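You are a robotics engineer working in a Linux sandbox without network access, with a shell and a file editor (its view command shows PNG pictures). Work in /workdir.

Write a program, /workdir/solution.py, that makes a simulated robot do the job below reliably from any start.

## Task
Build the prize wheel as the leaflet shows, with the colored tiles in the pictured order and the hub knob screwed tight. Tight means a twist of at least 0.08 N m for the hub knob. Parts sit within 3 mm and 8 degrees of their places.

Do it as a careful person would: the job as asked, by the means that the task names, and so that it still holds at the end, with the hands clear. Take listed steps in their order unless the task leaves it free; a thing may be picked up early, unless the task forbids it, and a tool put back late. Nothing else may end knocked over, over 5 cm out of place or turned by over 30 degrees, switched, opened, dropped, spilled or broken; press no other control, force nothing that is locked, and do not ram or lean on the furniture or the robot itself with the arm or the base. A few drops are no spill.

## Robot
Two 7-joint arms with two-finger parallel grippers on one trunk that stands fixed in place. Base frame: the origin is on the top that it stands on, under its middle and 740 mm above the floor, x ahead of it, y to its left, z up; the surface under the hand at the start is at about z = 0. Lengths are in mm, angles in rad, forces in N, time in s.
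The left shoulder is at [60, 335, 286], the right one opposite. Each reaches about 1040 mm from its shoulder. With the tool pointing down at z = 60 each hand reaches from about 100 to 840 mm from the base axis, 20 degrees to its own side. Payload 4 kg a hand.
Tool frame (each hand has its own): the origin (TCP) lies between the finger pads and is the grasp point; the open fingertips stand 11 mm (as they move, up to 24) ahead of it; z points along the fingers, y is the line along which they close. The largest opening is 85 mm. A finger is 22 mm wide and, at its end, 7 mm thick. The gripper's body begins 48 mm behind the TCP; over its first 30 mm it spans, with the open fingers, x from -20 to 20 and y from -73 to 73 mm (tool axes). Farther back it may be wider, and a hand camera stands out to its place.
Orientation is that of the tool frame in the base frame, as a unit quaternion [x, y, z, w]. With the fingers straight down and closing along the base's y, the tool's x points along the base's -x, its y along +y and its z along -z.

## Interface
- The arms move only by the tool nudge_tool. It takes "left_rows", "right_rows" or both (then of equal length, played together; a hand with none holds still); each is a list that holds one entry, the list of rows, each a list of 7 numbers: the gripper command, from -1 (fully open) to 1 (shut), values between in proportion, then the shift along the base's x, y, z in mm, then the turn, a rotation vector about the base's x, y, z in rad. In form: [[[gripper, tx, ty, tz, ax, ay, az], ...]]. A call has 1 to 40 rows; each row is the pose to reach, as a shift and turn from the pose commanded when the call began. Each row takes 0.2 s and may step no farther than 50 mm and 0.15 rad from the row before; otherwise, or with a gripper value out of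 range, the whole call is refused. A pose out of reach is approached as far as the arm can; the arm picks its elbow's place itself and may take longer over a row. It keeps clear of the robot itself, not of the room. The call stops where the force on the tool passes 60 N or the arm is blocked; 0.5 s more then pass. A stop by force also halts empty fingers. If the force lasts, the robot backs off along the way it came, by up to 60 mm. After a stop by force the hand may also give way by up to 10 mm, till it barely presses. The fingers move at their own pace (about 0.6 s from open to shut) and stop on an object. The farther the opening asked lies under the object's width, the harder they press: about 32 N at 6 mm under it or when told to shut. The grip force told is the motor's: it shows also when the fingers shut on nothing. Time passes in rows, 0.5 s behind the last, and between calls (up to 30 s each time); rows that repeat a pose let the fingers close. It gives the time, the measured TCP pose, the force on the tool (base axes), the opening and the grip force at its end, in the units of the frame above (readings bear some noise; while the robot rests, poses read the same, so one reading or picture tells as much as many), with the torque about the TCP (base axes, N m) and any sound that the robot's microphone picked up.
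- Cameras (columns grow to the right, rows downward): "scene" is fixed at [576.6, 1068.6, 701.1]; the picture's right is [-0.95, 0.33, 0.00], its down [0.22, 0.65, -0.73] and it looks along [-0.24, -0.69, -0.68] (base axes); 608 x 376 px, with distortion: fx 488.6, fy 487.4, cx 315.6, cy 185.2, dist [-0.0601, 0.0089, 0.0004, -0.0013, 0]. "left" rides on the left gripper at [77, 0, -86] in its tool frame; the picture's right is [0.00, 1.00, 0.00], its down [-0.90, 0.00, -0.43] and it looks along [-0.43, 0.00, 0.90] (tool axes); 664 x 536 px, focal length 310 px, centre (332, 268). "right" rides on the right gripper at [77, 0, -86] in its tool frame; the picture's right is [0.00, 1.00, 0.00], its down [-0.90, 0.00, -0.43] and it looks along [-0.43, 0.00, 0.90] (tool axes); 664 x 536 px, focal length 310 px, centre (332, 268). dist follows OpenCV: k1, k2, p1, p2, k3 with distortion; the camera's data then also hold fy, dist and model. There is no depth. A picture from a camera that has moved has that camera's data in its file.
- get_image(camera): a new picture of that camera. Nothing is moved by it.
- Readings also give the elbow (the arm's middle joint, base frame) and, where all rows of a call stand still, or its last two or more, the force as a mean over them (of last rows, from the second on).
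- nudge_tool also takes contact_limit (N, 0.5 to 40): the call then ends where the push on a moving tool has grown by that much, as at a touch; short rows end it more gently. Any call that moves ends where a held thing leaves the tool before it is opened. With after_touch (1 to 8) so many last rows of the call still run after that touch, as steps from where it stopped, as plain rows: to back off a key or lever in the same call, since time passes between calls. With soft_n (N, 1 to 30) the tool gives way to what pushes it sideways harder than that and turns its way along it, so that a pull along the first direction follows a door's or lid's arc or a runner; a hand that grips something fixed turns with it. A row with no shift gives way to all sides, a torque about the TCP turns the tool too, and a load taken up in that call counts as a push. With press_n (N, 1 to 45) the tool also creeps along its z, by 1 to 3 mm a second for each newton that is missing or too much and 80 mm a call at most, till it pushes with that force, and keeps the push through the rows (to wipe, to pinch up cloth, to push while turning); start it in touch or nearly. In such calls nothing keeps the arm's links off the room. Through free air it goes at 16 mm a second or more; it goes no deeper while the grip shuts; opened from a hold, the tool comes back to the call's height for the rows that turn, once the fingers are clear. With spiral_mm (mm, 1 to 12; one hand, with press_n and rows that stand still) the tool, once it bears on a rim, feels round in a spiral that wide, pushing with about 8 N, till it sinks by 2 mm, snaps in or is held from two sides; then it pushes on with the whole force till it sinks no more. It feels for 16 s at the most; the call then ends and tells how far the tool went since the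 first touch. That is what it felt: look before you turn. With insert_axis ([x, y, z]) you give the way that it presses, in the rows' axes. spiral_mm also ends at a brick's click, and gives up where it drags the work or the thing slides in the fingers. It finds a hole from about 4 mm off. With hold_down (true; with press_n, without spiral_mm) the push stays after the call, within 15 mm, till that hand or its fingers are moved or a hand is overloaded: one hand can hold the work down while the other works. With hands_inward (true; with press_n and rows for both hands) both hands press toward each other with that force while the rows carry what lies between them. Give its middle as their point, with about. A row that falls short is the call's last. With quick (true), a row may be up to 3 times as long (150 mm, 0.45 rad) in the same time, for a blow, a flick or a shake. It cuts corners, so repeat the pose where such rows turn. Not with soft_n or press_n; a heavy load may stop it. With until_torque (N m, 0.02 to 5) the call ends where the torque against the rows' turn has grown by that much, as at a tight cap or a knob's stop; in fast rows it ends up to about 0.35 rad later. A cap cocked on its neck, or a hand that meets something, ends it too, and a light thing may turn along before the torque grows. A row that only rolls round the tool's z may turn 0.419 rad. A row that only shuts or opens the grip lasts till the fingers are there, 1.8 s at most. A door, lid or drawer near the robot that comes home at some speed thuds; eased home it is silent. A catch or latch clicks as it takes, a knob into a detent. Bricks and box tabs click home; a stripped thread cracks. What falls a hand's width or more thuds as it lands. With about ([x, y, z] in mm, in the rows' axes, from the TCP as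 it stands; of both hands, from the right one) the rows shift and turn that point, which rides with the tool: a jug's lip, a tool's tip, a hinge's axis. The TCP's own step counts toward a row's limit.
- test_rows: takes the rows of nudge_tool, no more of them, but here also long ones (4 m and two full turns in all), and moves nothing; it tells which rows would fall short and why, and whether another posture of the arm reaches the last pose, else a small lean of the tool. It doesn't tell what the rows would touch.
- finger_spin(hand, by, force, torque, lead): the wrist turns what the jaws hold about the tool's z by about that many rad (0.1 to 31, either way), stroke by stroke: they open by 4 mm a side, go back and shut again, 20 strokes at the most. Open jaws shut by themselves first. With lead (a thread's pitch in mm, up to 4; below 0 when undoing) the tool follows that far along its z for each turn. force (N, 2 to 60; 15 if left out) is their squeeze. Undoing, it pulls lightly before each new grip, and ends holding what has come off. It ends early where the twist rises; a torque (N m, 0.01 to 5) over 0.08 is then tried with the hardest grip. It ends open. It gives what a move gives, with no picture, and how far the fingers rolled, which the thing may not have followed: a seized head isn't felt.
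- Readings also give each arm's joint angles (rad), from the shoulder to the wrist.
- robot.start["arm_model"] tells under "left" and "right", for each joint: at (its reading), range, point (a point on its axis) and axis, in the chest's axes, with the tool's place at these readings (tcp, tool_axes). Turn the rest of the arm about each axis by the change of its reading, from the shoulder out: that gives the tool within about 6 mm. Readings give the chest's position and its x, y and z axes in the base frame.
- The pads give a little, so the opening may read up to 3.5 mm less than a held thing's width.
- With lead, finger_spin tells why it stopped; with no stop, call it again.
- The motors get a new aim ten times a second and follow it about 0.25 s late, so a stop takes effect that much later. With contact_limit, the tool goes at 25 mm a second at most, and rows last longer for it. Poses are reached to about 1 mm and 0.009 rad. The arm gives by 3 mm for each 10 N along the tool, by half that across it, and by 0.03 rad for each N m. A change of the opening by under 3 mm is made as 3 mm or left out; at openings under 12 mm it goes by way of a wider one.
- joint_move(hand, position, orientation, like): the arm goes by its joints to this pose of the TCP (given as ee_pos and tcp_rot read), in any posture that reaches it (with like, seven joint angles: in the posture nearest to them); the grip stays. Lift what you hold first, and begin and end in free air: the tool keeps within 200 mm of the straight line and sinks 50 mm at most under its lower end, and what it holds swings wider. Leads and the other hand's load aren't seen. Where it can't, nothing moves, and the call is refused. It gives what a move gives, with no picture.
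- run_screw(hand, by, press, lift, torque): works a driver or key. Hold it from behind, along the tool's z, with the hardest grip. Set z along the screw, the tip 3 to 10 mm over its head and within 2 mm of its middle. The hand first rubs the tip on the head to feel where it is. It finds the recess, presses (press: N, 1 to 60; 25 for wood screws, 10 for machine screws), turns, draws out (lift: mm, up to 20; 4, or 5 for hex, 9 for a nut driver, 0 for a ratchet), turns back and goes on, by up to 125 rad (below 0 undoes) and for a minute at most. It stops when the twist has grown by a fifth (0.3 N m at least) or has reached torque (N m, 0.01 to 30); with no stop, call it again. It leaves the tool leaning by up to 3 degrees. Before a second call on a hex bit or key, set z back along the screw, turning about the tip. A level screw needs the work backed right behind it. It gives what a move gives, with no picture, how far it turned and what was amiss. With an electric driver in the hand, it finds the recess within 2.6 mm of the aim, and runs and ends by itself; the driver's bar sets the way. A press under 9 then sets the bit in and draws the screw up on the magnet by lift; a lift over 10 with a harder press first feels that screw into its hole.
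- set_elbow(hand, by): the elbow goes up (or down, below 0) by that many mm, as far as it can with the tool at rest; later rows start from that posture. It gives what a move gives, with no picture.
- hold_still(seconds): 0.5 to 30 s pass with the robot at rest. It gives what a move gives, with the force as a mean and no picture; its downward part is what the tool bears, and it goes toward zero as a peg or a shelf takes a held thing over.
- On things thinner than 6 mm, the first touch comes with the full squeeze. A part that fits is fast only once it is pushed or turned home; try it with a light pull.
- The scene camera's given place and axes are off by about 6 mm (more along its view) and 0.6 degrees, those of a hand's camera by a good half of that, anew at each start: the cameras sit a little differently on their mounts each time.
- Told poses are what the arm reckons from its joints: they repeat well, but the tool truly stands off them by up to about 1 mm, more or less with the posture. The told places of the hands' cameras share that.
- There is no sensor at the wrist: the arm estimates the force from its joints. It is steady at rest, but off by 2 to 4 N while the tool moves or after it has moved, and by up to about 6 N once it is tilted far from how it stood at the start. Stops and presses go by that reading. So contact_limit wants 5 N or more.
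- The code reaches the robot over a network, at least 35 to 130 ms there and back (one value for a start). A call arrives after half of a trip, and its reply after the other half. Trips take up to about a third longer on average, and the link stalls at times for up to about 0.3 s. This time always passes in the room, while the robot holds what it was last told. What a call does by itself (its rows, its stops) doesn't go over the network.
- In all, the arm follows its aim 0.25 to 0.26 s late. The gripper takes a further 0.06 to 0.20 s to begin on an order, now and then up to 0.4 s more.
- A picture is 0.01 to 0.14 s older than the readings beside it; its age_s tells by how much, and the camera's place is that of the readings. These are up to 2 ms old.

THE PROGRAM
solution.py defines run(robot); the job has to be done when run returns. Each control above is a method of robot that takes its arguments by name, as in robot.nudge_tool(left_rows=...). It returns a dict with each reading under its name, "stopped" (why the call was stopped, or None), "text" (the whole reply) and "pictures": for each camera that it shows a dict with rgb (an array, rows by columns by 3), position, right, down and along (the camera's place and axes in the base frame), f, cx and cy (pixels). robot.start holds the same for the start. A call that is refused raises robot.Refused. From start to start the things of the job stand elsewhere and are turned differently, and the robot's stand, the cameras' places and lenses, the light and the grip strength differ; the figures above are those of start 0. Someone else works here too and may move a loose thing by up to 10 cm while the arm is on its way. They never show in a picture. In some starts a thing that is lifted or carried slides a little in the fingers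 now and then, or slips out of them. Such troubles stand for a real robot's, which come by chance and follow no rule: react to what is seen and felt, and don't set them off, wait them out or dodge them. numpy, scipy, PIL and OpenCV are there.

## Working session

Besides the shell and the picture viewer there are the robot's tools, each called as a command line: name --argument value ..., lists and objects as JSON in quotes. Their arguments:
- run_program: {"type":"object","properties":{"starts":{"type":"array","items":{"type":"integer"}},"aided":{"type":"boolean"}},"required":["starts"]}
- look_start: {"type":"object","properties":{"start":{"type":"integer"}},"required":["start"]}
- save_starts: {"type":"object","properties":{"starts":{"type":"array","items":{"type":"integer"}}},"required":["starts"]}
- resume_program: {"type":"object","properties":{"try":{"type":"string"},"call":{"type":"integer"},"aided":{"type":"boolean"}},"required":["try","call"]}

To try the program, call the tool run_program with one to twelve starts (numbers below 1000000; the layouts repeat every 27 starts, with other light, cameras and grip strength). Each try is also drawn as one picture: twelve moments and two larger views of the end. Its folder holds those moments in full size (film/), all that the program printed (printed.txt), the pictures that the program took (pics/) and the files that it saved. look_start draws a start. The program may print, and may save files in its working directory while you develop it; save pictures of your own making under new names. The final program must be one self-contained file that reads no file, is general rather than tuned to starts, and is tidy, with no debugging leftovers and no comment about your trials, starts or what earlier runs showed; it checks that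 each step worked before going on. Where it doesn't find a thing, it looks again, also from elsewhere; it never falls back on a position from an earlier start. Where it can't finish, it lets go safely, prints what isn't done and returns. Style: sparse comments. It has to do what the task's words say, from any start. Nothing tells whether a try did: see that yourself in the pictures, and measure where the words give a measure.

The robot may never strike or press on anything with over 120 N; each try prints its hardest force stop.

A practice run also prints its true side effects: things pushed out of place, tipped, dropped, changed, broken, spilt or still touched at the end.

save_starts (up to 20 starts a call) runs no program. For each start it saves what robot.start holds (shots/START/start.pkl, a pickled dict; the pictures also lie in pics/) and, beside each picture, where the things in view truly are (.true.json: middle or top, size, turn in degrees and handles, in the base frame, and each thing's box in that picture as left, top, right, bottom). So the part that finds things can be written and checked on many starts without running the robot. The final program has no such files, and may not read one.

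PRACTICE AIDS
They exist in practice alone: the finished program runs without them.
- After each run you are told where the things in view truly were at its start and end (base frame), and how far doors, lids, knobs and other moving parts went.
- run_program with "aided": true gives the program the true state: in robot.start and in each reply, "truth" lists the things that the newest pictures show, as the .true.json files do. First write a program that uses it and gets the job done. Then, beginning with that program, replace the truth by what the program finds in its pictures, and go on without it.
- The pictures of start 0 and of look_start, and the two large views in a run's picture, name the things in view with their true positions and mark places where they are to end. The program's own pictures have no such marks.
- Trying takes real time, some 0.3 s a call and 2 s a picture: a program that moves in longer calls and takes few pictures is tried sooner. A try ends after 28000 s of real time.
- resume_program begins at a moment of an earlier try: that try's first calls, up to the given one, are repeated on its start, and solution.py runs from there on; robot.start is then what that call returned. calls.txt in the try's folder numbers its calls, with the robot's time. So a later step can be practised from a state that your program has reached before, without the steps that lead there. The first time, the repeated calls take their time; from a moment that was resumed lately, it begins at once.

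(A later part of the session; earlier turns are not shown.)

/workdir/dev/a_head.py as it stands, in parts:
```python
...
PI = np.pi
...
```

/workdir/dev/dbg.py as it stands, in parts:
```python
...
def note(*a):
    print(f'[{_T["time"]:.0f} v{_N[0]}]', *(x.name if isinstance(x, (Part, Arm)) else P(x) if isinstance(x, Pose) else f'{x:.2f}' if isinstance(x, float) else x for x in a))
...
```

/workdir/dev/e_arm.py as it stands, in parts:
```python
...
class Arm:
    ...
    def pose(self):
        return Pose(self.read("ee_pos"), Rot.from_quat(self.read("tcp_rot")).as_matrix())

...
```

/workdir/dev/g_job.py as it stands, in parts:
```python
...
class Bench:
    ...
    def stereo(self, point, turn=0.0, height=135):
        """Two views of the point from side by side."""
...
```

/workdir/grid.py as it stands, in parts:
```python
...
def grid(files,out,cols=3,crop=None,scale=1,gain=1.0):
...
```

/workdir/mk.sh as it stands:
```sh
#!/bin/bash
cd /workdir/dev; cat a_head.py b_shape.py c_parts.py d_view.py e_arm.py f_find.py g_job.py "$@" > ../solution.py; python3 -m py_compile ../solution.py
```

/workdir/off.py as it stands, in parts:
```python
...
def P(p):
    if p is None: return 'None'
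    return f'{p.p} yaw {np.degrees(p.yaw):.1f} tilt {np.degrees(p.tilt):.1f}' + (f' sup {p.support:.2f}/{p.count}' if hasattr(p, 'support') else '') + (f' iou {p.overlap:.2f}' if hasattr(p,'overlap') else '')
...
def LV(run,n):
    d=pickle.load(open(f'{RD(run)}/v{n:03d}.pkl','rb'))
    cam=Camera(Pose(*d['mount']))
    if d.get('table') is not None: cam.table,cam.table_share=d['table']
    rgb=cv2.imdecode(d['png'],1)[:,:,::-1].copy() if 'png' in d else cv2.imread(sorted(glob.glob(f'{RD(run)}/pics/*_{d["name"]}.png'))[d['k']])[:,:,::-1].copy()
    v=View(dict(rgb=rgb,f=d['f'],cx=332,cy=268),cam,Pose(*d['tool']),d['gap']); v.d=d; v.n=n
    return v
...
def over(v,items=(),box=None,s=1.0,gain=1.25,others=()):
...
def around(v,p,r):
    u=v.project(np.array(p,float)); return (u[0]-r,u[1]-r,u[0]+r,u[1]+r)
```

run_program --starts '[0]'

```text
start 0: the program crashed; ended at 371 s after 321 calls; force stops 0; side effects: none; picture: runs/019_start0/film.png
truly, at the start (base frame, mm): prize wheel foot middle [359.0, 322.0, 36.0], turned -147.0 degrees; ball bearing middle [427.0, 662.0, 19.0], turned -135.0 degrees; wooden wheel middle [587.0, 496.0, 16.0], turned -135.0 degrees; prize tile middle [274.0, 154.0, 7.0], turned -134.0 degrees; brass peg middle [470.0, 647.0, 27.0], turned -135.0 degrees; prize tile middle [144.0, 273.0, 7.0], turned -152.0 degrees; brass peg middle [442.0, 619.0, 27.0], turned -135.0 degrees; prize tile middle [103.0, 104.0, 7.0], turned -122.0 degrees; brass peg middle [414.0, 590.0, 27.0], turned -135.0 degrees; prize tile middle [187.0, 53.0, 7.0], turned -113.0 degrees; brass peg middle [385.0, 562.0, 27.0], turned -135.0 degrees; prize tile middle [193.0, 186.0, 7.0], turned -147.0 degrees; brass peg middle [357.0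, 534.0, 27.0], turned -135.0 degrees; prize tile middle [28.0, 210.0, 7.0], turned -120.0 degrees; brass peg middle [329.0, 506.0, 27.0], turned -135.0 degrees; nylon washer middle [391.0, 627.0, 17.0], turned -135.0 degrees
truly, at the end (base frame, mm): prize wheel foot middle [359.0, 322.0, 36.0], turned -147.0 degrees; ball bearing middle [388.0, 341.0, 59.0], turned -168.0 degrees; wooden wheel middle [587.0, 496.0, 16.0], turned -135.0 degrees; prize tile middle [274.0, 154.0, 7.0], turned -134.0 degrees; brass peg middle [470.0, 647.0, 27.0], turned -135.0 degrees; prize tile middle [144.0, 273.0, 7.0], turned -152.0 degrees; brass peg middle [442.0, 619.0, 27.0], turned -135.0 degrees; prize tile middle [103.0, 104.0, 7.0], turned -122.0 degrees; brass peg middle [414.0, 590.0, 27.0], turned -135.0 degrees; prize tile middle [187.0, 53.0, 7.0], turned -113.0 degrees; brass peg middle [385.0, 562.0, 27.0], turned -135.0 degrees; prize tile middle [193.0, 186.0, 7.0], turned -147.0 degrees; brass peg middle [357.0, 534.0, 27.0], turned -135.0 degrees; prize tile middle [28.0, 210.0, 7.0], turned -120.0 degrees; brass peg middle [329.0, 506.0, 27.0], turned -135.0 degrees; nylon washer middle [391.0, 627.0, 17.0], turned -135.0 degrees
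 v29] recognise bearing False [387.43 340.94  20.92] yaw 2.6 tilt 0.0
[132 v31] recognise bearing False [387.43 340.94  20.92] yaw 2.6 tilt 0.0
[137 v33] recognise bearing False [387.43 340.94  20.92] yaw 2.6 tilt 0.0
[144 v35] recognise bearing False [387.43 340.94  20.92] yaw 2.6 tilt 0.0
[151 v37] recognise bearing False [387.43 340.94  20.92] yaw 2.6 tilt 0.0
[157 v38] recognise bearing False [387.43 340.94  20.92] yaw 2.6 tilt 0.0
[171 v42] recognise bearing False [387.43 340.94  20.92] yaw 2.6 tilt 0.0
[188 v46] recognise bearing False [387.43 340.94  20.92] yaw 2.6 tilt 0.0
[201 v49] recognise bearing False [387.43 340.94  20.92] yaw 2.6 tilt 0.0
[220 v53] recognise bearing False [387.43 340.94  20.92] yaw 2.6 tilt 0.0
[247 v60] recognise bearing False [387.43 340.94  20.92] yaw 2.6 tilt 0.0
[260 v62] recognise bearing False [387.43 340.94  20.92] yaw 2.6 tilt 0.0
[270 v64] recognise bearing False [387.43 340.94  20.92] yaw 2.6 tilt 0.0
[270 v64] TROUBLE the bearing is not to be seen
[276 v66] recognise bearing False [387.43 340.94  20.92] yaw 2.6 tilt 0.0
[281 v68] recognise bearing False [387.43 340.94  20.92] yaw 2.6 tilt 0.0
[288 v70] recognise bearing True [267.13 278.13   8.76] yaw 28.8 tilt 79.2
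[288 v70] TROUBLE the bearing can't be taken up
[302 v72] recognise bearing False [267.13 278.13   8.76] yaw 28.8 tilt 79.2
[306 v74] recognise bearing False [267.13 278.13   8.76] yaw 28.8 tilt 79.2
[312 v76] recognise bearing False [267.13 278.13   8.76] yaw 28.8 tilt 79.2
[318 v78] recognise bearing False [267.13 278.13   8.76] yaw 28.8 tilt 79.2
[329 v81] recognise bearing False [267.13 278.13   8.76] yaw 28.8 tilt 79.2
[334 v82] recognise bearing False [267.13 278.13   8.76] yaw 28.8 tilt 79.2
[355 v89] recognise bearing False [267.13 278.13   8.76] yaw 28.8 tilt 79.2
[357 v90] TROUBLE the bearing is not to be seen
[366 v92] recognise bearing True [127.21 274.32   6.25] yaw 22.4 tilt 61.6
[366 v92] TROUBLE the bearing can't be taken up
[371 v92] TROUBLE the bearing is not in its place
Traceback (most recent call last):
  File "solution.py", line 1500, in run
    job.run()
    ~~~~~~~^^
  File "solution.py", line 1404, in run
    raise Trouble(f"the {part.name} is not in its place")
<run_path>.Trouble: the bearing is not in its place
```

```bash
cd /workdir; cut -c1-220 runs/019_start0/printed.txt | head -56
```

```text
[20 v3] recognise wheel True [586.91 496.73   0.02] yaw 42.4 tilt 0.0
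[20 v3] calibrated wheel 0.90 [ 77.63   2.15 -91.31]
[37 v6] recognise rack True [399.13 576.5   -1.07] yaw 44.9 tilt 0.0
[41 v8] recognise washer True [390.46 627.52  16.69] yaw 45.5 tilt 11.7
[41 v8] recognise bearing True [426.24 662.53  20.22] yaw 44.4 tilt 11.4
[41 v8] recognise knob True [359.68 596.94  19.52] yaw 44.9 tilt 0.0
[47 v8]     swivel left [-1.34  0.31 -1.01  2.34  0.43  0.67  2.06]
[49 v9]     swivel left [-1.89  0.23 -1.12  2.44  0.36  0.63  2.54]
[49 v10] recognise stand True [199.72 410.51   2.13] yaw 44.9 tilt 7.0
[49 v10] recognise post True [231.18 440.77  42.83] yaw 43.0 tilt 0.0
[49 v10] recognise pointer True [161.81 382.11  22.05] yaw -140.6 tilt 0.0
[53 v10]     swivel left [-0.28  0.24 -1.02  2.41  0.35  0.64  1.03]
[54 v11]     swivel left [-0.1   0.45 -0.88  2.14  0.49  0.77  0.96]
[54 v12] recognise pink tile True [273.89 153.8    6.38] yaw 135.5 tilt 0.0
[54 v12] recognise green tile True [192.78 186.15   6.05] yaw 122.4 tilt 0.0
[59 v14] recognise blue tile True [143.34 272.87   6.49] yaw 118.3 tilt 0.0
[62 v14]     swivel left [ 0.29  0.19 -0.92  2.42  0.27  0.62  0.1 ]
[64 v15]     swivel left [ 0.67  0.15 -1.    2.47  0.23  0.6  -0.33]
[64 v16] recognise yellow tile True [102.98 104.62   6.04] yaw 148.1 tilt 0.0
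[64 v16] recognise purple tile True [186.76  52.89   5.92] yaw 156.5 tilt 0.0
[66 v16]     swivel left [ 0.72  0.34 -0.9   2.38  0.28  0.92 -0.33]
[67 v17]     swivel left [ 1.11  0.39 -0.94  2.34  0.18  0.88 -0.67]
[67 v18] recognise orange tile True [ 27.71 209.68   6.03] yaw 149.8 tilt 0.0
[73 v20] recognise foot True [387.45 341.02  -0.84] yaw -147.3 tilt 0.0
[73 v20] CHECKPOINT 60 bearing
[73 v20] plan bearing 0.15 [ 0.    0.   21.48] yaw -60.0 tilt 180.0 22
[77 v21] confirm bearing [425.52 662.47  19.92] yaw 44.5 tilt 18.1 sup 0.72/264 0.71
[78 v22] confirm bearing [426.39 662.76  18.87] yaw 43.1 tilt 2.7 sup 0.69/533 0.70
[78 v22] TROUBLE the bearing is not where it was
[80 v22] plan bearing 0.05 [ 0.    0.   21.48] yaw -60.0 tilt 180.0 22
[82 v23] confirm bearing [426.39 662.74  19.46] yaw 43.3 tilt 0.2 sup 0.73/266 0.73
[84 v24] confirm bearing [426.82 662.48  19.82] yaw 43.3 tilt 0.3 sup 0.65/533 0.74
[92 v25] held bearing [386.51 341.37  90.66] yaw 2.8 tilt 2.9 sup 0.62/214 [-0.61  0.06  1.16] [ 0.01 -3.03 -0.  ]
[92 v25] confirm foot [387.09 340.95  -0.77] yaw -147.3 tilt 0.4 sup 0.78/413 0.78
[93 v26] held bearing [386.83 340.42  78.79] yaw 2.9 tilt 3.6 sup 0.59/214 [ 0.01 -0.02 -0.15] [ 0.   -3.72 -0.  ]
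[93 v26] confirm foot [387.12 341.23  -0.67] yaw -147.3 tilt 0.3 sup 0.85/393 0.86
[96 v26] touch bearing [ 0.52  0.03 40.79] [0.6, -1.7, -1.6]
[98 v26] press bearing [ 0.62  0.03 39.89] [-2.0, -2.0, 8.5]
[105 v26] tamp touch bearing [-0.58  0.28 42.42]
[107 v26] tamp bearing 10 [ 0.52 -0.22 40.22] [-0.3, -1.4, 9.8]
[109 v26] tamp bearing 20 [ 0.62 -0.42 39.82] [-2.2, -1.3, 19.7]
[111 v26] tamp bearing 30 [ 0.82 -0.42 39.72] [-4.2, -1.2, 31.8]
[114 v26] tamp bearing 38 [ 0.92 -0.32 39.52] [-5.2, -1.2, 36.8]
[116 v26] tamp bearing 45 [ 3.72 -3.32 38.02] [-2.6, -6.7, 45.7]
[119 v26] tamp bearing 45 [ 4.42 -2.72 37.72] [-2.0, -5.6, 44.8]
[123 v27] confirm foot [387.43 340.94  -0.58] yaw -147.4 tilt 0.1 sup 0.82/466 0.82
[123 v27] confirm bearing [386.91 342.28  20.91] yaw 2.6 tilt 0.0 sup 0.09/216 0.08
[123 v27] seated bearing [0. 0. 0.] 0.00
[127 v29] recognise bearing False [387.43 340.94  20.92] yaw 2.6 tilt 0.0
[132 v31] recognise bearing False [387.43 340.94  20.92] yaw 2.6 tilt 0.0
[137 v33] recognise bearing False [387.43 340.94  20.92] yaw 2.6 tilt 0.0
[144 v35] recognise bearing False [387.43 340.94  20.92] yaw 2.6 tilt 0.0
[151 v37] recognise bearing False [387.43 340.94  20.92] yaw 2.6 tilt 0.0
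[157 v38] recognise bearing False [387.43 340.94  20.92] yaw 2.6 tilt 0.0
[171 v42] recognise bearing False [387.43 340.94  20.92] yaw 2.6 tilt 0.0
[188 v46] recognise bearing False [387.43 340.94  20.92] yaw 2.6 tilt 0.0
```

```bash
cd /workdir; cat > t1.py <<'E'
from off import *
vs=[LV('019',n) for n in (25,26,27,28,29,30,31)]+[LV('016',13),LV('016',14),LV('016',15),LV('011',15),LV('011',16)]
grid([over(v,[],s=4,box=around(v,(387.3,341,66),48),gain=1.6) for v in vs],'v/a.png',4)
for v in vs: print(v.n,P(v.tool))
E
python3 t1.py
```

```text
25 [386.95 341.   113.3 ] yaw -57.2 tilt 179.7
26 [387.22 340.03 101.29] yaw -57.2 tilt 179.7
27 [395.63 327.19 129.65] yaw -57.5 tilt 160.3
28 [330.51 336.34 134.52] yaw -57.7 tilt 179.9
29 [415.56 390.3  134.64] yaw -57.2 tilt 179.9
30 [338.95 368.41 134.76] yaw 32.5 tilt 179.8
31 [392.41 284.67 135.29] yaw 32.4 tilt 179.8
13 [387.5  340.75 111.31] yaw 2.7 tilt 179.9
14 [387.59 340.67  84.7 ] yaw 2.2 tilt 179.8
15 [387.67 340.74  83.44] yaw 2.2 tilt 179.7
15 [386.38 340.63 111.29] yaw 17.6 tilt 179.8
16 [387.94 342.18 133.23] yaw 18.2 tilt 179.7
```

View /workdir/v/a.png

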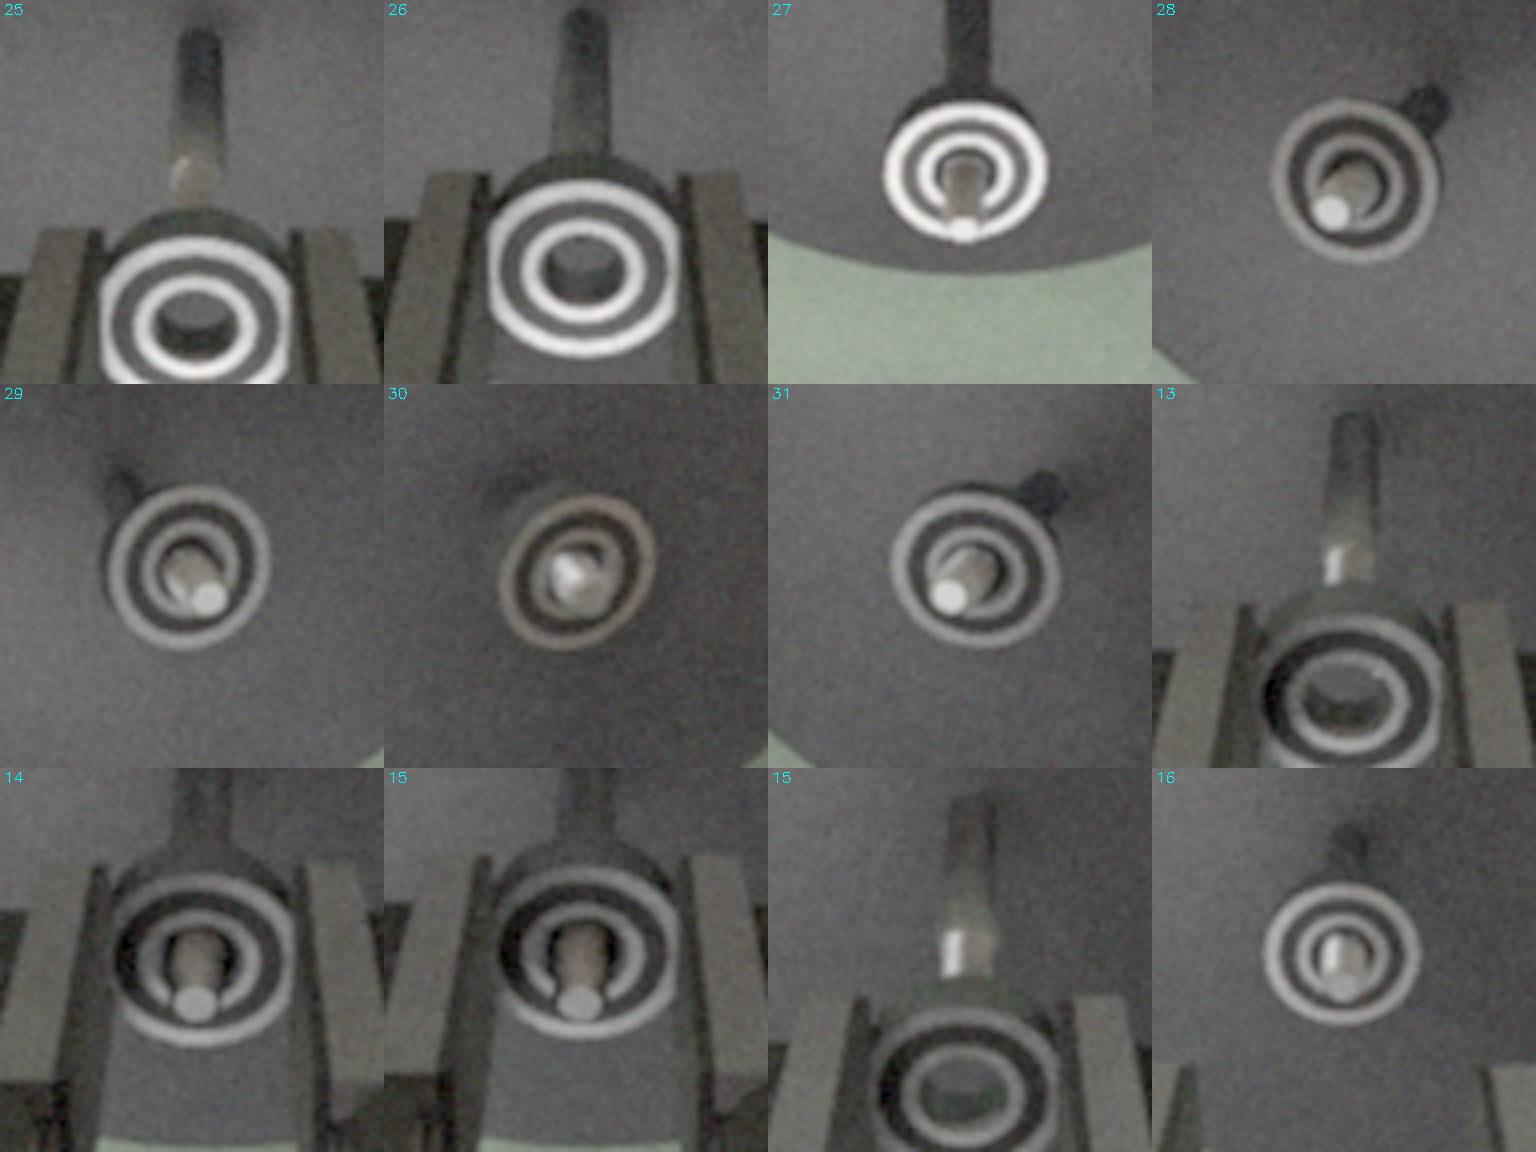

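```bash
cd /workdir; cat > dev/y1.py <<'E'
def tweak(job):
    s = job.survey
    def survey():
        s()
        for t in job.things: note('at', t, t.sure, t.pose)
        job.stereo(job.washer.pose.p, PI / 2)
        job.stereo(job.washer.pose.p, PI / 2, 115)
        for t in job.steps: t.done = True
    job.survey = survey
E
./mk.sh dbg.py y1.py
```

```text
(no output)
```

run_program --starts '[3,4,8,11,18,19,21,25,10,1]' --aided true

```text
start 3: the program ran to its end; ended at 102 s after 85 calls; force stops 0; side effects: none; picture: runs/020_start3/film.png
truly, at the start (base frame, mm): prize wheel foot middle [359.0, 331.0, 36.0], turned -131.0 degrees; ball bearing middle [433.0, 674.0, 16.0], turned -133.0 degrees; wooden wheel middle [617.0, 460.0, 16.0], turned -125.0 degrees; prize tile middle [274.0, 146.0, 7.0], turned -153.0 degrees; brass peg middle [470.0, 647.0, 27.0], turned -135.0 degrees; prize tile middle [150.0, 271.0, 7.0], turned -165.0 degrees; brass peg middle [442.0, 619.0, 27.0], turned -135.0 degrees; prize tile middle [144.0, 136.0, 7.0], turned -129.0 degrees; brass peg middle [414.0, 590.0, 27.0], turned -135.0 degrees; prize tile middle [182.0, 71.0, 7.0], turned -131.0 degrees; brass peg middle [385.0, 562.0, 27.0], turned -135.0 degrees; prize tile middle [220.0, 206.0, 7.0], turned -128.0 degrees; brass peg middle [357.0, 534.0, 27.0], turned -135.0 degrees; prize tile middle [36.0, 199.0, 7.0], turned -123.0 degrees; brass peg middle [329.0, 506.0, 27.0], turned -135.0 degrees; nylon washer middle [391.0, 627.0, 17.0], turned -135.0 degrees
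truly, at the end (base frame, mm): prize wheel foot middle [359.0, 331.0, 36.0], turned -131.0 degrees; ball bearing middle [433.0, 674.0, 16.0], turned -133.0 degrees; wooden wheel middle [617.0, 460.0, 16.0], turned -125.0 degrees; prize tile middle [274.0, 146.0, 7.0], turned -153.0 degrees; brass peg middle [470.0, 647.0, 27.0], turned -135.0 degrees; prize tile middle [150.0, 271.0, 7.0], turned -165.0 degrees; brass peg middle [442.0, 619.0, 27.0], turned -135.0 degrees; prize tile middle [144.0, 136.0, 7.0], turned -129.0 degrees; brass peg middle [414.0, 590.0, 27.0], turned -135.0 degrees; prize tile middle [182.0, 71.0, 7.0], turned -131.0 degrees; brass peg middle [385.0, 562.0, 27.0], turned -135.0 degrees; prize tile middle [220.0, 206.0, 7.0], turned -128.0 degrees; brass peg middle [357.0, 534.0, 27.0], turned -135.0 degrees; prize tile middle [36.0, 199.0, 7.0], turned -123.0 degrees; brass peg middle [329.0, 506.0, 27.0], turned -135.0 degrees; nylon washer middle [391.0, 627.0, 17.0], turned -135.0 degrees
 v10] recognise bearing True [433.08 674.67  14.63] yaw -137.1 tilt 24.3
[46 v10] recognise knob True [325.63 554.8   18.43] yaw -135.0 tilt 0.0
[54 v10]     swivel left [ 0.09  0.14  0.84  2.44 -0.18  0.61 -2.67]
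[66 v12] recognise stand True [196.95 408.55   2.98] yaw 44.9 tilt 10.8
[66 v12] recognise post True [231.85 441.15  42.2 ] yaw 44.1 tilt 0.0
[66 v12] recognise pointer True [168.71 380.98  21.29] yaw -135.5 tilt 0.0
[70 v14] recognise pink tile True [273.95 146.59   6.33] yaw 117.1 tilt 0.0
[70 v14] recognise purple tile True [181.11  70.86   9.5 ] yaw 138.2 tilt 9.5
[70 v14] recognise green tile True [219.88 207.25   4.7 ] yaw 142.0 tilt 0.0
[76 v16] recognise blue tile True [148.99 271.31   4.88] yaw 105.4 tilt 0.0
[79 v18] recognise yellow tile True [143.67 136.98   4.76] yaw 141.3 tilt 2.9
[82 v20] recognise orange tile True [ 35.27 199.93   4.71] yaw 146.7 tilt 0.0
[87 v22] recognise foot True [381.66 357.47  -0.94] yaw -130.6 tilt 0.0
[87 v22] at foot True [381.66 357.47  -0.94] yaw -130.6 tilt 0.0
[87 v22] at rack True [382.74 616.12  -1.11] yaw -135.0 tilt 0.0
[87 v22] at stand True [196.95 408.55   2.98] yaw 44.9 tilt 10.8
[87 v22] at bearing True [433.08 674.67  14.63] yaw -137.1 tilt 24.3
[87 v22] at wheel True [617.46 459.41  -0.56] yaw 54.5 tilt 0.0
[87 v22] at pink tile True [273.95 146.59   6.33] yaw 117.1 tilt 0.0
[87 v22] at blue tile True [148.99 271.31   4.88] yaw 105.4 tilt 0.0
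[87 v22] at yellow tile True [143.67 136.98   4.76] yaw 141.3 tilt 2.9
[87 v22] at purple tile True [181.11  70.86   9.5 ] yaw 138.2 tilt 9.5
[87 v22] at green tile True [219.88 207.25   4.7 ] yaw 142.0 tilt 0.0
[87 v22] at orange tile True [ 35.27 199.93   4.71] yaw 146.7 tilt 0.0
[87 v22] at peg True [453.47 686.8   25.89] yaw -135.0 tilt 0.0
[87 v22] at peg True [425.18 658.53  25.89] yaw -135.0 tilt 0.0
[87 v22] at peg True [396.88 630.25  25.89] yaw -135.0 tilt 0.0
[87 v22] at peg True [368.59 601.98  25.89] yaw -135.0 tilt 0.0
[87 v22] at peg True [340.29 573.71  25.89] yaw -135.0 tilt 0.0
[87 v22] at peg True [312.   545.43  25.89] yaw -135.0 tilt 0.0
[87 v22] at washer True [391.23 627.23  15.87] yaw -135.0 tilt 0.0
[87 v22] at knob True [325.63 554.8   18.43] yaw -135.0 tilt 0.0
[87 v22] at post True [231.85 441.15  42.2 ] yaw 44.1 tilt 0.0
[87 v22] at pointer True [168.71 380.98  21.29] yaw -135.5 tilt 0.0
[97 v24]     swivel left [ 0.01  0.62  1.04  1.99 -0.68  0.93 -0.61]
[98 v25]     swivel left [-0.07  0.78  0.97  1.66 -0.71  1.1  -0.74]

start 4: the program ran to its end; ended at 84 s after 73 calls; force stops 0; side effects: none; picture: runs/020_start4/film.png
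truly, at the start (base frame, mm): prize wheel foot middle [371.0, 322.0, 36.0], turned -118.0 degrees; ball bearing middle [444.0, 683.0, 12.0], turned -132.0 degrees; wooden wheel middle [576.0, 515.0, 16.0], turned -143.0 degrees; prize tile middle [287.0, 134.0, 7.0], turned -127.0 degrees; brass peg middle [470.0, 647.0, 27.0], turned -135.0 degrees; prize tile middle [133.0, 274.0, 7.0], turned -144.0 degrees; brass peg middle [442.0, 619.0, 27.0], turned -135.0 degrees; prize tile middle [104.0, 104.0, 7.0], turned -139.0 degrees; brass peg middle [414.0, 590.0, 27.0], turned -135.0 degrees; prize tile middle [201.0, 27.0, 7.0], turned -141.0 degrees; brass peg middle [385.0, 562.0, 27.0], turned -135.0 degrees; prize tile middle [206.0, 220.0, 7.0], turned -121.0 degrees; brass peg middle [357.0, 534.0, 27.0], turned -135.0 degrees; prize tile middle [54.0, 182.0, 7.0], turned -119.0 degrees; brass peg middle [329.0, 506.0, 27.0], turned -135.0 degrees; nylon washer middle [400.0, 616.0, 20.0], turned 175.0 degrees
truly, at the end (base frame, mm): prize wheel foot middle [371.0, 322.0, 36.0], turned -118.0 degrees; ball bearing middle [444.0, 683.0, 12.0], turned -132.0 degrees; wooden wheel middle [576.0, 515.0, 16.0], turned -143.0 degrees; prize tile middle [287.0, 134.0, 7.0], turned -127.0 degrees; brass peg middle [470.0, 647.0, 27.0], turned -135.0 degrees; prize tile middle [133.0, 274.0, 7.0], turned -144.0 degrees; brass peg middle [442.0, 619.0, 27.0], turned -135.0 degrees; prize tile middle [104.0, 104.0, 7.0], turned -139.0 degrees; brass peg middle [414.0, 590.0, 27.0], turned -135.0 degrees; prize tile middle [201.0, 27.0, 7.0], turned -141.0 degrees; brass peg middle [385.0, 562.0, 27.0], turned -135.0 degrees; prize tile middle [206.0, 220.0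, 7.0], turned -121.0 degrees; brass peg middle [357.0, 534.0, 27.0], turned -135.0 degrees; prize tile middle [54.0, 182.0, 7.0], turned -119.0 degrees; brass peg middle [329.0, 506.0, 27.0], turned -135.0 degrees; nylon washer middle [400.0, 616.0, 20.0], turned 175.0 degrees
0.09   3.02] yaw 45.0 tilt 7.8
[49 v10] recognise post True [231.5  440.23  43.45] yaw 43.4 tilt 0.0
[49 v10] recognise pointer True [158.2  382.26  22.29] yaw -135.5 tilt 0.0
[53 v10]     swivel left [-0.19  0.32 -1.03  2.35  0.44  0.68  0.85]
[55 v11]     swivel left [-0.06  0.51 -0.9   2.07  0.54  0.82  0.85]
[55 v12] recognise pink tile True [287.67 134.23   6.85] yaw 142.5 tilt 0.0
[55 v12] recognise green tile True [206.21 219.94   6.74] yaw 149.1 tilt 0.0
[59 v13]     swivel left [ 0.37  0.26 -0.8   2.44  0.15  0.87 -0.33]
[59 v14] recognise blue tile True [133.29 273.98   6.63] yaw 125.9 tilt 0.0
[61 v14]     swivel left [ 0.37  0.12 -0.83  2.47  0.15  0.6  -0.35]
[63 v15]     swivel left [ 0.85  0.23 -0.83  2.37  0.29  0.64 -0.93]
[63 v16] recognise yellow tile True [104.05 104.23   5.94] yaw 131.1 tilt 0.0
[63 v16] recognise orange tile True [ 53.43 182.51   5.28] yaw 150.6 tilt 0.0
[66 v18] recognise purple tile True [200.92  27.53   6.21] yaw 129.2 tilt 0.0
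[68 v18]     swivel left [-0.67  0.26 -0.81  2.33  0.31  0.65  0.6 ]
[70 v20] recognise foot True [387.57 352.2    0.02] yaw -118.3 tilt 0.0
[70 v20] at foot True [387.57 352.2    0.02] yaw -118.3 tilt 0.0
[70 v20] at rack True [399.54 576.34  -0.77] yaw 45.0 tilt 0.0
[70 v20] at stand True [199.9  410.09   3.02] yaw 45.0 tilt 7.8
[70 v20] at bearing True [444.44 683.61  12.25] yaw 45.0 tilt 0.0
[70 v20] at wheel True [575.74 514.39   0.2 ] yaw 37.4 tilt 0.0
[70 v20] at pink tile True [287.67 134.23   6.85] yaw 142.5 tilt 0.0
[70 v20] at blue tile True [133.29 273.98   6.63] yaw 125.9 tilt 0.0
[70 v20] at yellow tile True [104.05 104.23   5.94] yaw 131.1 tilt 0.0
[70 v20] at purple tile True [200.92  27.53   6.21] yaw 129.2 tilt 0.0
[70 v20] at green tile True [206.21 219.94   6.74] yaw 149.1 tilt 0.0
[70 v20] at orange tile True [ 53.43 182.51   5.28] yaw 150.6 tilt 0.0
[70 v20] at peg True [328.78 505.68  26.23] yaw 45.0 tilt 0.0
[70 v20] at peg True [357.08 533.95  26.23] yaw 45.0 tilt 0.0
[70 v20] at peg True [385.39 562.21  26.23] yaw 45.0 tilt 0.0
[70 v20] at peg True [413.69 590.47  26.23] yaw 45.0 tilt 0.0
[70 v20] at peg True [442.   618.74  26.23] yaw 45.0 tilt 0.0
[70 v20] at peg True [470.3  647.    26.23] yaw 45.0 tilt 0.0
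[70 v20] at washer True [399.65 616.31  20.63] yaw -5.3 tilt 89.9
[70 v20] at knob True [392.57 600.1    8.16] yaw 45.0 tilt 0.0
[70 v20] at post True [231.5  440.23  43.45] yaw 43.4 tilt 0.0
[70 v20] at pointer True [158.2  382.26  22.29] yaw -135.5 tilt 0.0

start 8: the program ran to its end; ended at 104 s after 77 calls; force stops 0; side effects: none; picture: runs/020_start8/film.png
truly, at the start (base frame, mm): prize wheel foot middle [373.0, 328.0, 36.0], turned -120.0 degrees; ball bearing middle [436.0, 681.0, 12.0], turned -138.0 degrees; wooden wheel middle [592.0, 508.0, 16.0], turned -124.0 degrees; prize tile middle [290.0, 147.0, 7.0], turned -133.0 degrees; brass peg middle [470.0, 647.0, 27.0], turned -135.0 degrees; prize tile middle [158.0, 260.0, 7.0], turned -126.0 degrees; brass peg middle [442.0, 619.0, 27.0], turned -135.0 degrees; prize tile middle [122.0, 122.0, 7.0], turned -142.0 degrees; brass peg middle [414.0, 590.0, 27.0], turned -135.0 degrees; prize tile middle [186.0, 62.0, 7.0], turned -138.0 degrees; brass peg middle [385.0, 562.0, 27.0], turned -135.0 degrees; prize tile middle [197.0, 191.0, 7.0], turned -140.0 degrees; brass peg middle [357.0, 534.0, 27.0], turned -135.0 degrees; prize tile middle [41.0, 164.0, 7.0], turned -128.0 degrees; brass peg middle [329.0, 506.0, 27.0], turned -135.0 degrees; nylon washer middle [391.0, 627.0, 17.0], turned -135.0 degrees
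truly, at the end (base frame, mm): prize wheel foot middle [373.0, 328.0, 36.0], turned -120.0 degrees; ball bearing middle [436.0, 681.0, 12.0], turned -138.0 degrees; wooden wheel middle [592.0, 508.0, 16.0], turned -124.0 degrees; prize tile middle [290.0, 147.0, 7.0], turned -133.0 degrees; brass peg middle [470.0, 647.0, 27.0], turned -135.0 degrees; prize tile middle [158.0, 260.0, 7.0], turned -126.0 degrees; brass peg middle [442.0, 619.0, 27.0], turned -135.0 degrees; prize tile middle [122.0, 122.0, 7.0], turned -142.0 degrees; brass peg middle [414.0, 590.0, 27.0], turned -135.0 degrees; prize tile middle [186.0, 62.0, 7.0], turned -138.0 degrees; brass peg middle [385.0, 562.0, 27.0], turned -135.0 degrees; prize tile middle [197.0, 191.0, 7.0], turned -140.0 degrees; brass peg middle [357.0, 534.0, 27.0], turned -135.0 degrees; prize tile middle [41.0, 164.0, 7.0], turned -128.0 degrees; brass peg middle [329.0, 506.0, 27.0], turned -135.0 degrees; nylon washer middle [391.0, 627.0, 17.0], turned -135.0 degrees
45.1 tilt 0.0
[42 v8] recognise washer True [390.12 627.53  15.51] yaw 45.5 tilt 9.8
[42 v8] recognise bearing True [435.29 681.31  11.05] yaw 45.1 tilt 0.0
[42 v8] recognise knob True [251.7  604.05  11.14] yaw 38.2 tilt 68.5
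[63 v10] recognise stand True [199.4  407.15   2.83] yaw 45.2 tilt 9.4
[63 v10] recognise post True [231.45 441.05  42.99] yaw 44.4 tilt 0.0
[63 v10] recognise pointer True [178.61 383.61  22.19] yaw -138.8 tilt 0.0
[67 v12] recognise pink tile True [290.12 146.86   6.04] yaw 137.0 tilt 0.0
[67 v12] recognise green tile True [196.53 191.89   5.43] yaw 129.3 tilt 0.0
[73 v14] recognise blue tile True [157.14 260.75   5.16] yaw 143.3 tilt 0.0
[79 v16] recognise yellow tile True [122.13 122.08   5.87] yaw 128.4 tilt 2.7
[79 v16] recognise purple tile True [186.28  61.72   4.69] yaw 132.2 tilt 0.0
[79 v16] recognise orange tile False [ 41.48 164.35   6.37] yaw 142.5 tilt 0.0 sup 0.75/195 iou 0.75
[85 v18] recognise orange tile False [ 41.48 164.35   6.37] yaw 142.5 tilt 0.0 sup 0.75/195 iou 0.75
[89 v20] recognise foot True [390.27 358.05   0.21] yaw -120.0 tilt 0.0
[89 v20] at foot True [390.27 358.05   0.21] yaw -120.0 tilt 0.0
[89 v20] at rack True [398.99 576.82  -0.93] yaw 45.1 tilt 0.0
[89 v20] at stand True [199.4  407.15   2.83] yaw 45.2 tilt 9.4
[89 v20] at bearing True [435.29 681.31  11.05] yaw 45.1 tilt 0.0
[89 v20] at wheel True [591.09 508.61  -0.14] yaw -3.7 tilt 0.0
[89 v20] at pink tile True [290.12 146.86   6.04] yaw 137.0 tilt 0.0
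[89 v20] at blue tile True [157.14 260.75   5.16] yaw 143.3 tilt 0.0
[89 v20] at yellow tile True [122.13 122.08   5.87] yaw 128.4 tilt 2.7
[89 v20] at purple tile True [186.28  61.72   4.69] yaw 132.2 tilt 0.0
[89 v20] at green tile True [196.53 191.89   5.43] yaw 129.3 tilt 0.0
[89 v20] at orange tile False [ 41.48 164.35   6.37] yaw 142.5 tilt 0.0 sup 0.75/195 iou 0.75
[89 v20] at peg True [328.37 506.02  26.07] yaw 45.1 tilt 0.0
[89 v20] at peg True [356.62 534.34  26.07] yaw 45.1 tilt 0.0
[89 v20] at peg True [384.87 562.66  26.07] yaw 45.1 tilt 0.0
[89 v20] at peg True [413.11 590.98  26.07] yaw 45.1 tilt 0.0
[89 v20] at peg True [441.36 619.3   26.07] yaw 45.1 tilt 0.0
[89 v20] at peg True [469.61 647.62  26.07] yaw 45.1 tilt 0.0
[89 v20] at washer True [390.12 627.53  15.51] yaw 45.5 tilt 9.8
[89 v20] at knob True [251.7  604.05  11.14] yaw 38.2 tilt 68.5
[89 v20] at post True [231.45 441.05  42.99] yaw 44.4 tilt 0.0
[89 v20] at pointer True [178.61 383.61  22.19] yaw -138.8 tilt 0.0

start 11: the program crashed; ended at 92 s after 73 calls; force stops 0; side effects: none; picture: runs/020_start11/film.png
truly, at the start (base frame, mm): prize wheel foot middle [370.0, 350.0, 36.0], turned -135.0 degrees; ball bearing middle [437.0, 675.0, 15.0], turned -111.0 degrees; wooden wheel middle [588.0, 472.0, 16.0], turned -133.0 degrees; prize tile middle [355.0, 126.0, 7.0], turned -119.0 degrees; brass peg middle [470.0, 647.0, 27.0], turned -135.0 degrees; prize tile middle [128.0, 277.0, 7.0], turned -133.0 degrees; brass peg middle [442.0, 619.0, 27.0], turned -135.0 degrees; prize tile middle [143.0, 134.0, 7.0], turned -151.0 degrees; brass peg middle [414.0, 590.0, 27.0], turned -135.0 degrees; prize tile middle [229.0, 57.0, 7.0], turned -116.0 degrees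; brass peg middle [385.0, 562.0, 27.0], turned -135.0 degrees; prize tile middle [237.0, 233.0, 7.0], turned -162.0 degrees; brass peg middle [357.0, 534.0, 27.0], turned -135.0 degrees; brass peg middle [329.0, 506.0, 27.0], turned -135.0 degrees; nylon washer middle [393.0, 628.0, 17.0], turned -139.0 degrees; pointer post middle [231.0, 440.0, 44.0], turned -135.0 degrees
truly, at the end (base frame, mm): prize wheel foot middle [370.0, 350.0, 36.0], turned -135.0 degrees; ball bearing middle [437.0, 675.0, 15.0], turned -111.0 degrees; wooden wheel middle [588.0, 472.0, 16.0], turned -133.0 degrees; prize tile middle [355.0, 126.0, 7.0], turned -119.0 degrees; prize tile middle [128.0, 277.0, 7.0], turned -133.0 degrees; prize tile middle [143.0, 134.0, 7.0], turned -151.0 degrees; brass peg middle [414.0, 590.0, 27.0], turned -135.0 degrees; prize tile middle [229.0, 57.0, 7.0], turned -116.0 degrees; brass peg middle [385.0, 562.0, 27.0], turned -135.0 degrees; prize tile middle [237.0, 233.0, 7.0], turned -162.0 degrees; brass peg middle [357.0, 534.0, 27.0], turned -135.0 degrees; prize tile middle [18.0, 226.0, 7.0], turned -135.0 degrees; brass peg middle [329.0, 506.0, 27.0], turned -135.0 degrees; nylon washer middle [393.0, 628.0, 17.0], turned -139.0 degrees; pointer post middle [231.0, 440.0, 44.0], turned -135.0 degrees; red pointer middle [185.0, 381.0, 22.0], turned -134.0 degrees
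[20 v3] recognise wheel True [588.42 472.15  -0.14] yaw 46.7 tilt 0.0
[20 v3] calibrated wheel 0.90 [ 77.28   2.85 -92.7 ]
[46 v8]     swivel left [ 0.09  0.09 -0.98  1.69  0.07  1.41 -0.07]
[57 v12] recognise rack True [399.34 575.64  -0.96] yaw 45.0 tilt 0.0
[61 v14] recognise washer True [392.57 627.73  16.17] yaw 44.8 tilt 9.2
[61 v14] recognise bearing True [437.9  673.79  13.29] yaw 47.0 tilt 27.4
[61 v14] recognise knob True [371.53 616.67  25.66] yaw 164.4 tilt 139.1
[66 v16] recognise stand True [200.89 410.05   0.2 ] yaw 44.8 tilt 4.1
[66 v16] recognise post True [231.29 439.69  43.34] yaw 45.9 tilt 0.0
[66 v16] recognise pointer True [172.87 367.54  20.94] yaw -134.9 tilt 3.3
[73 v18] recognise pink tile True [355.28 125.4    6.02] yaw 151.4 tilt 3.4
[77 v18]     swivel left [-0.68  0.46 -1.15  2.36  0.25  0.87 -0.91]
[79 v19]     swivel left [-1.15  0.42 -1.19  2.43  0.35  0.93 -0.57]
[79 v20] recognise blue tile True [126.99 277.14   5.58] yaw 137.4 tilt 0.0
[79 v20] recognise green tile True [236.43 232.44   5.62] yaw 108.5 tilt 0.0
[83 v20]     swivel left [ 0.66  0.13 -0.87  2.47  0.18  0.6  -2.96]
[85 v22] recognise yellow tile True [143.46 133.31   6.22] yaw 119.4 tilt 3.2
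[85 v22] recognise purple tile True [229.02  55.87   4.58] yaw 153.5 tilt 0.0
[91 v22]     swivel left [ 0.38  0.71 -1.53  2.44  0.57  1.08 -1.04]
[92 v23]     left nudge_tool {} F [1.3, -0.4, -1.5] gap 85.30 ['left hand out of reach, approached as far as the arm can: row 2 (row 2: joint 4 at its end (1 is at the shoulder); short by 10.0 mm and 0.0 rad)']
[92 v23]     swivel left [ 0.41  0.57 -1.53  2.53  0.44  0.94 -1.  ]
[92 v23] TROUBLE the arm did not get there
Traceback (most recent call last):
  File "solution.py", line 1500, in run
    job.run()
    ~~~~~~~^^
  File "solution.py", line 1393, in run
    self.survey()
    ~~~~~~~~~~~^^
  File "solution.py", line 1504, in survey
    s()
    ~^^
  File "solution.py", line 1119, in survey
    views = self.stereo(part.pose.p)
  File "solution.py", line 1018, in stereo
    return [arm.travel(p) or arm.look() for p in pair]
            ~~~~~~~~~~^^^
  File "solution.py", line 721, in travel
    raise Trouble("the arm did not get there")
<run_path>.Trouble: the arm did not get there

start 18: the program ran to its end; ended at 85 s after 70 calls; force stops 0; side effects: none; picture: runs/020_start18/film.png
truly, at the start (base frame, mm): prize wheel foot middle [376.0, 334.0, 36.0], turned -135.0 degrees; ball bearing middle [434.0, 675.0, 15.0], turned -138.0 degrees; wooden wheel middle [602.0, 504.0, 16.0], turned -132.0 degrees; prize tile middle [290.0, 150.0, 7.0], turned -150.0 degrees; brass peg middle [470.0, 647.0, 27.0], turned -135.0 degrees; prize tile middle [141.0, 269.0, 7.0], turned -138.0 degrees; brass peg middle [442.0, 619.0, 27.0], turned -135.0 degrees; prize tile middle [149.0, 127.0, 7.0], turned -128.0 degrees; brass peg middle [414.0, 590.0, 27.0], turned -135.0 degrees; prize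 tile middle [209.0, 73.0, 7.0], turned -134.0 degrees; brass peg middle [385.0, 562.0, 27.0], turned -135.0 degrees; prize tile middle [221.0, 239.0, 7.0], turned -136.0 degrees; brass peg middle [357.0, 534.0, 27.0], turned -135.0 degrees; prize tile middle [85.0, 166.0, 7.0], turned -132.0 degrees; brass peg middle [329.0, 506.0, 27.0], turned -135.0 degrees; nylon washer middle [391.0, 627.0, 17.0], turned -135.0 degrees
truly, at the end (base frame, mm): prize wheel foot middle [376.0, 334.0, 36.0], turned -135.0 degrees; ball bearing middle [434.0, 675.0, 15.0], turned -138.0 degrees; wooden wheel middle [602.0, 504.0, 16.0], turned -132.0 degrees; prize tile middle [290.0, 150.0, 7.0], turned -150.0 degrees; brass peg middle [470.0, 647.0, 27.0], turned -135.0 degrees; prize tile middle [141.0, 269.0, 7.0], turned -138.0 degrees; brass peg middle [442.0, 619.0, 27.0], turned -135.0 degrees; prize tile middle [149.0, 127.0, 7.0], turned -128.0 degrees; brass peg middle [414.0, 590.0, 27.0], turned -135.0 degrees; prize tile middle [209.0, 73.0, 7.0], turned -134.0 degrees; brass peg middle [385.0, 562.0, 27.0], turned -135.0 degrees; prize tile middle [221.0, 239.0, 7.0], turned -136.0 degrees; brass peg middle [357.0, 534.0, 27.0], turned -135.0 degrees; prize tile middle [85.0, 166.0, 7.0], turned -132.0 degrees; brass peg middle [329.0, 506.0, 27.0], turned -135.0 degrees; nylon washer middle [391.0, 627.0, 17.0], turned -135.0 degrees
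66  2.44  0.86  0.98  1.73]
[50 v10] recognise stand True [200.07 410.36   1.42] yaw 44.9 tilt 2.5
[50 v10] recognise post True [230.9  440.12  44.66] yaw 43.8 tilt 0.0
[50 v10] recognise pointer True [174.3  393.82  24.03] yaw -135.1 tilt 2.2
[54 v10]     swivel left [-0.47  0.59 -1.33  2.26  0.77  0.89  1.7 ]
[56 v11]     swivel left [-0.08  0.65 -1.19  2.08  0.77  0.95  1.54]
[56 v12] recognise pink tile True [289.03 149.8    5.96] yaw 120.2 tilt 2.3
[56 v12] recognise purple tile True [208.25  73.39   5.93] yaw 135.8 tilt 0.0
[56 v12] recognise green tile True [219.92 240.53   5.  ] yaw 133.6 tilt 0.0
[62 v13]     swivel left [ 0.34  0.29 -0.82  2.41  0.19  0.89 -0.35]
[62 v14] recognise blue tile True [140.71 269.66   6.71] yaw 131.6 tilt 0.0
[62 v14] recognise orange tile True [ 90.76 163.52  15.11] yaw 138.6 tilt 3.6
[64 v14]     swivel left [ 0.15  0.14 -0.82  2.45  0.18  0.6  -0.15]
[66 v15]     swivel left [ 0.62  0.2  -0.85  2.4   0.27  0.62 -0.72]
[66 v16] recognise yellow tile True [148.25 128.2    6.2 ] yaw 142.0 tilt 0.0
[70 v18] recognise foot True [399.98 359.02  -0.42] yaw -134.7 tilt 0.0
[70 v18] at foot True [399.98 359.02  -0.42] yaw -134.7 tilt 0.0
[70 v18] at rack True [399.28 576.    -1.02] yaw 44.9 tilt 0.0
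[70 v18] at stand True [200.07 410.36   1.42] yaw 44.9 tilt 2.5
[70 v18] at bearing True [434.18 674.24  15.29] yaw 43.3 tilt 23.0
[70 v18] at wheel True [601.4  503.12  -0.52] yaw 48.3 tilt 0.0
[70 v18] at pink tile True [289.03 149.8    5.96] yaw 120.2 tilt 2.3
[70 v18] at blue tile True [140.71 269.66   6.71] yaw 131.6 tilt 0.0
[70 v18] at yellow tile True [148.25 128.2    6.2 ] yaw 142.0 tilt 0.0
[70 v18] at purple tile True [208.25  73.39   5.93] yaw 135.8 tilt 0.0
[70 v18] at green tile True [219.92 240.53   5.  ] yaw 133.6 tilt 0.0
[70 v18] at orange tile True [ 90.76 163.52  15.11] yaw 138.6 tilt 3.6
[70 v18] at peg True [328.43 505.42  25.98] yaw 44.9 tilt 0.0
[70 v18] at peg True [356.77 533.65  25.98] yaw 44.9 tilt 0.0
[70 v18] at peg True [385.11 561.88  25.98] yaw 44.9 tilt 0.0
[70 v18] at peg True [413.44 590.11  25.98] yaw 44.9 tilt 0.0
[70 v18] at peg True [441.78 618.34  25.98] yaw 44.9 tilt 0.0
[70 v18] at peg True [470.12 646.58  25.98] yaw 44.9 tilt 0.0
[70 v18] at washer True [390.7  626.78  16.49] yaw 45.2 tilt 8.4
[70 v18] at knob True [335.51 560.27  20.47] yaw 25.8 tilt 65.3
[70 v18] at post True [230.9  440.12  44.66] yaw 43.8 tilt 0.0
[70 v18] at pointer True [174.3  393.82  24.03] yaw -135.1 tilt 2.2

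start 19: the program crashed; ended at 78 s after 29 calls; force stops 0; side effects: none; picture: runs/020_start19/film.png
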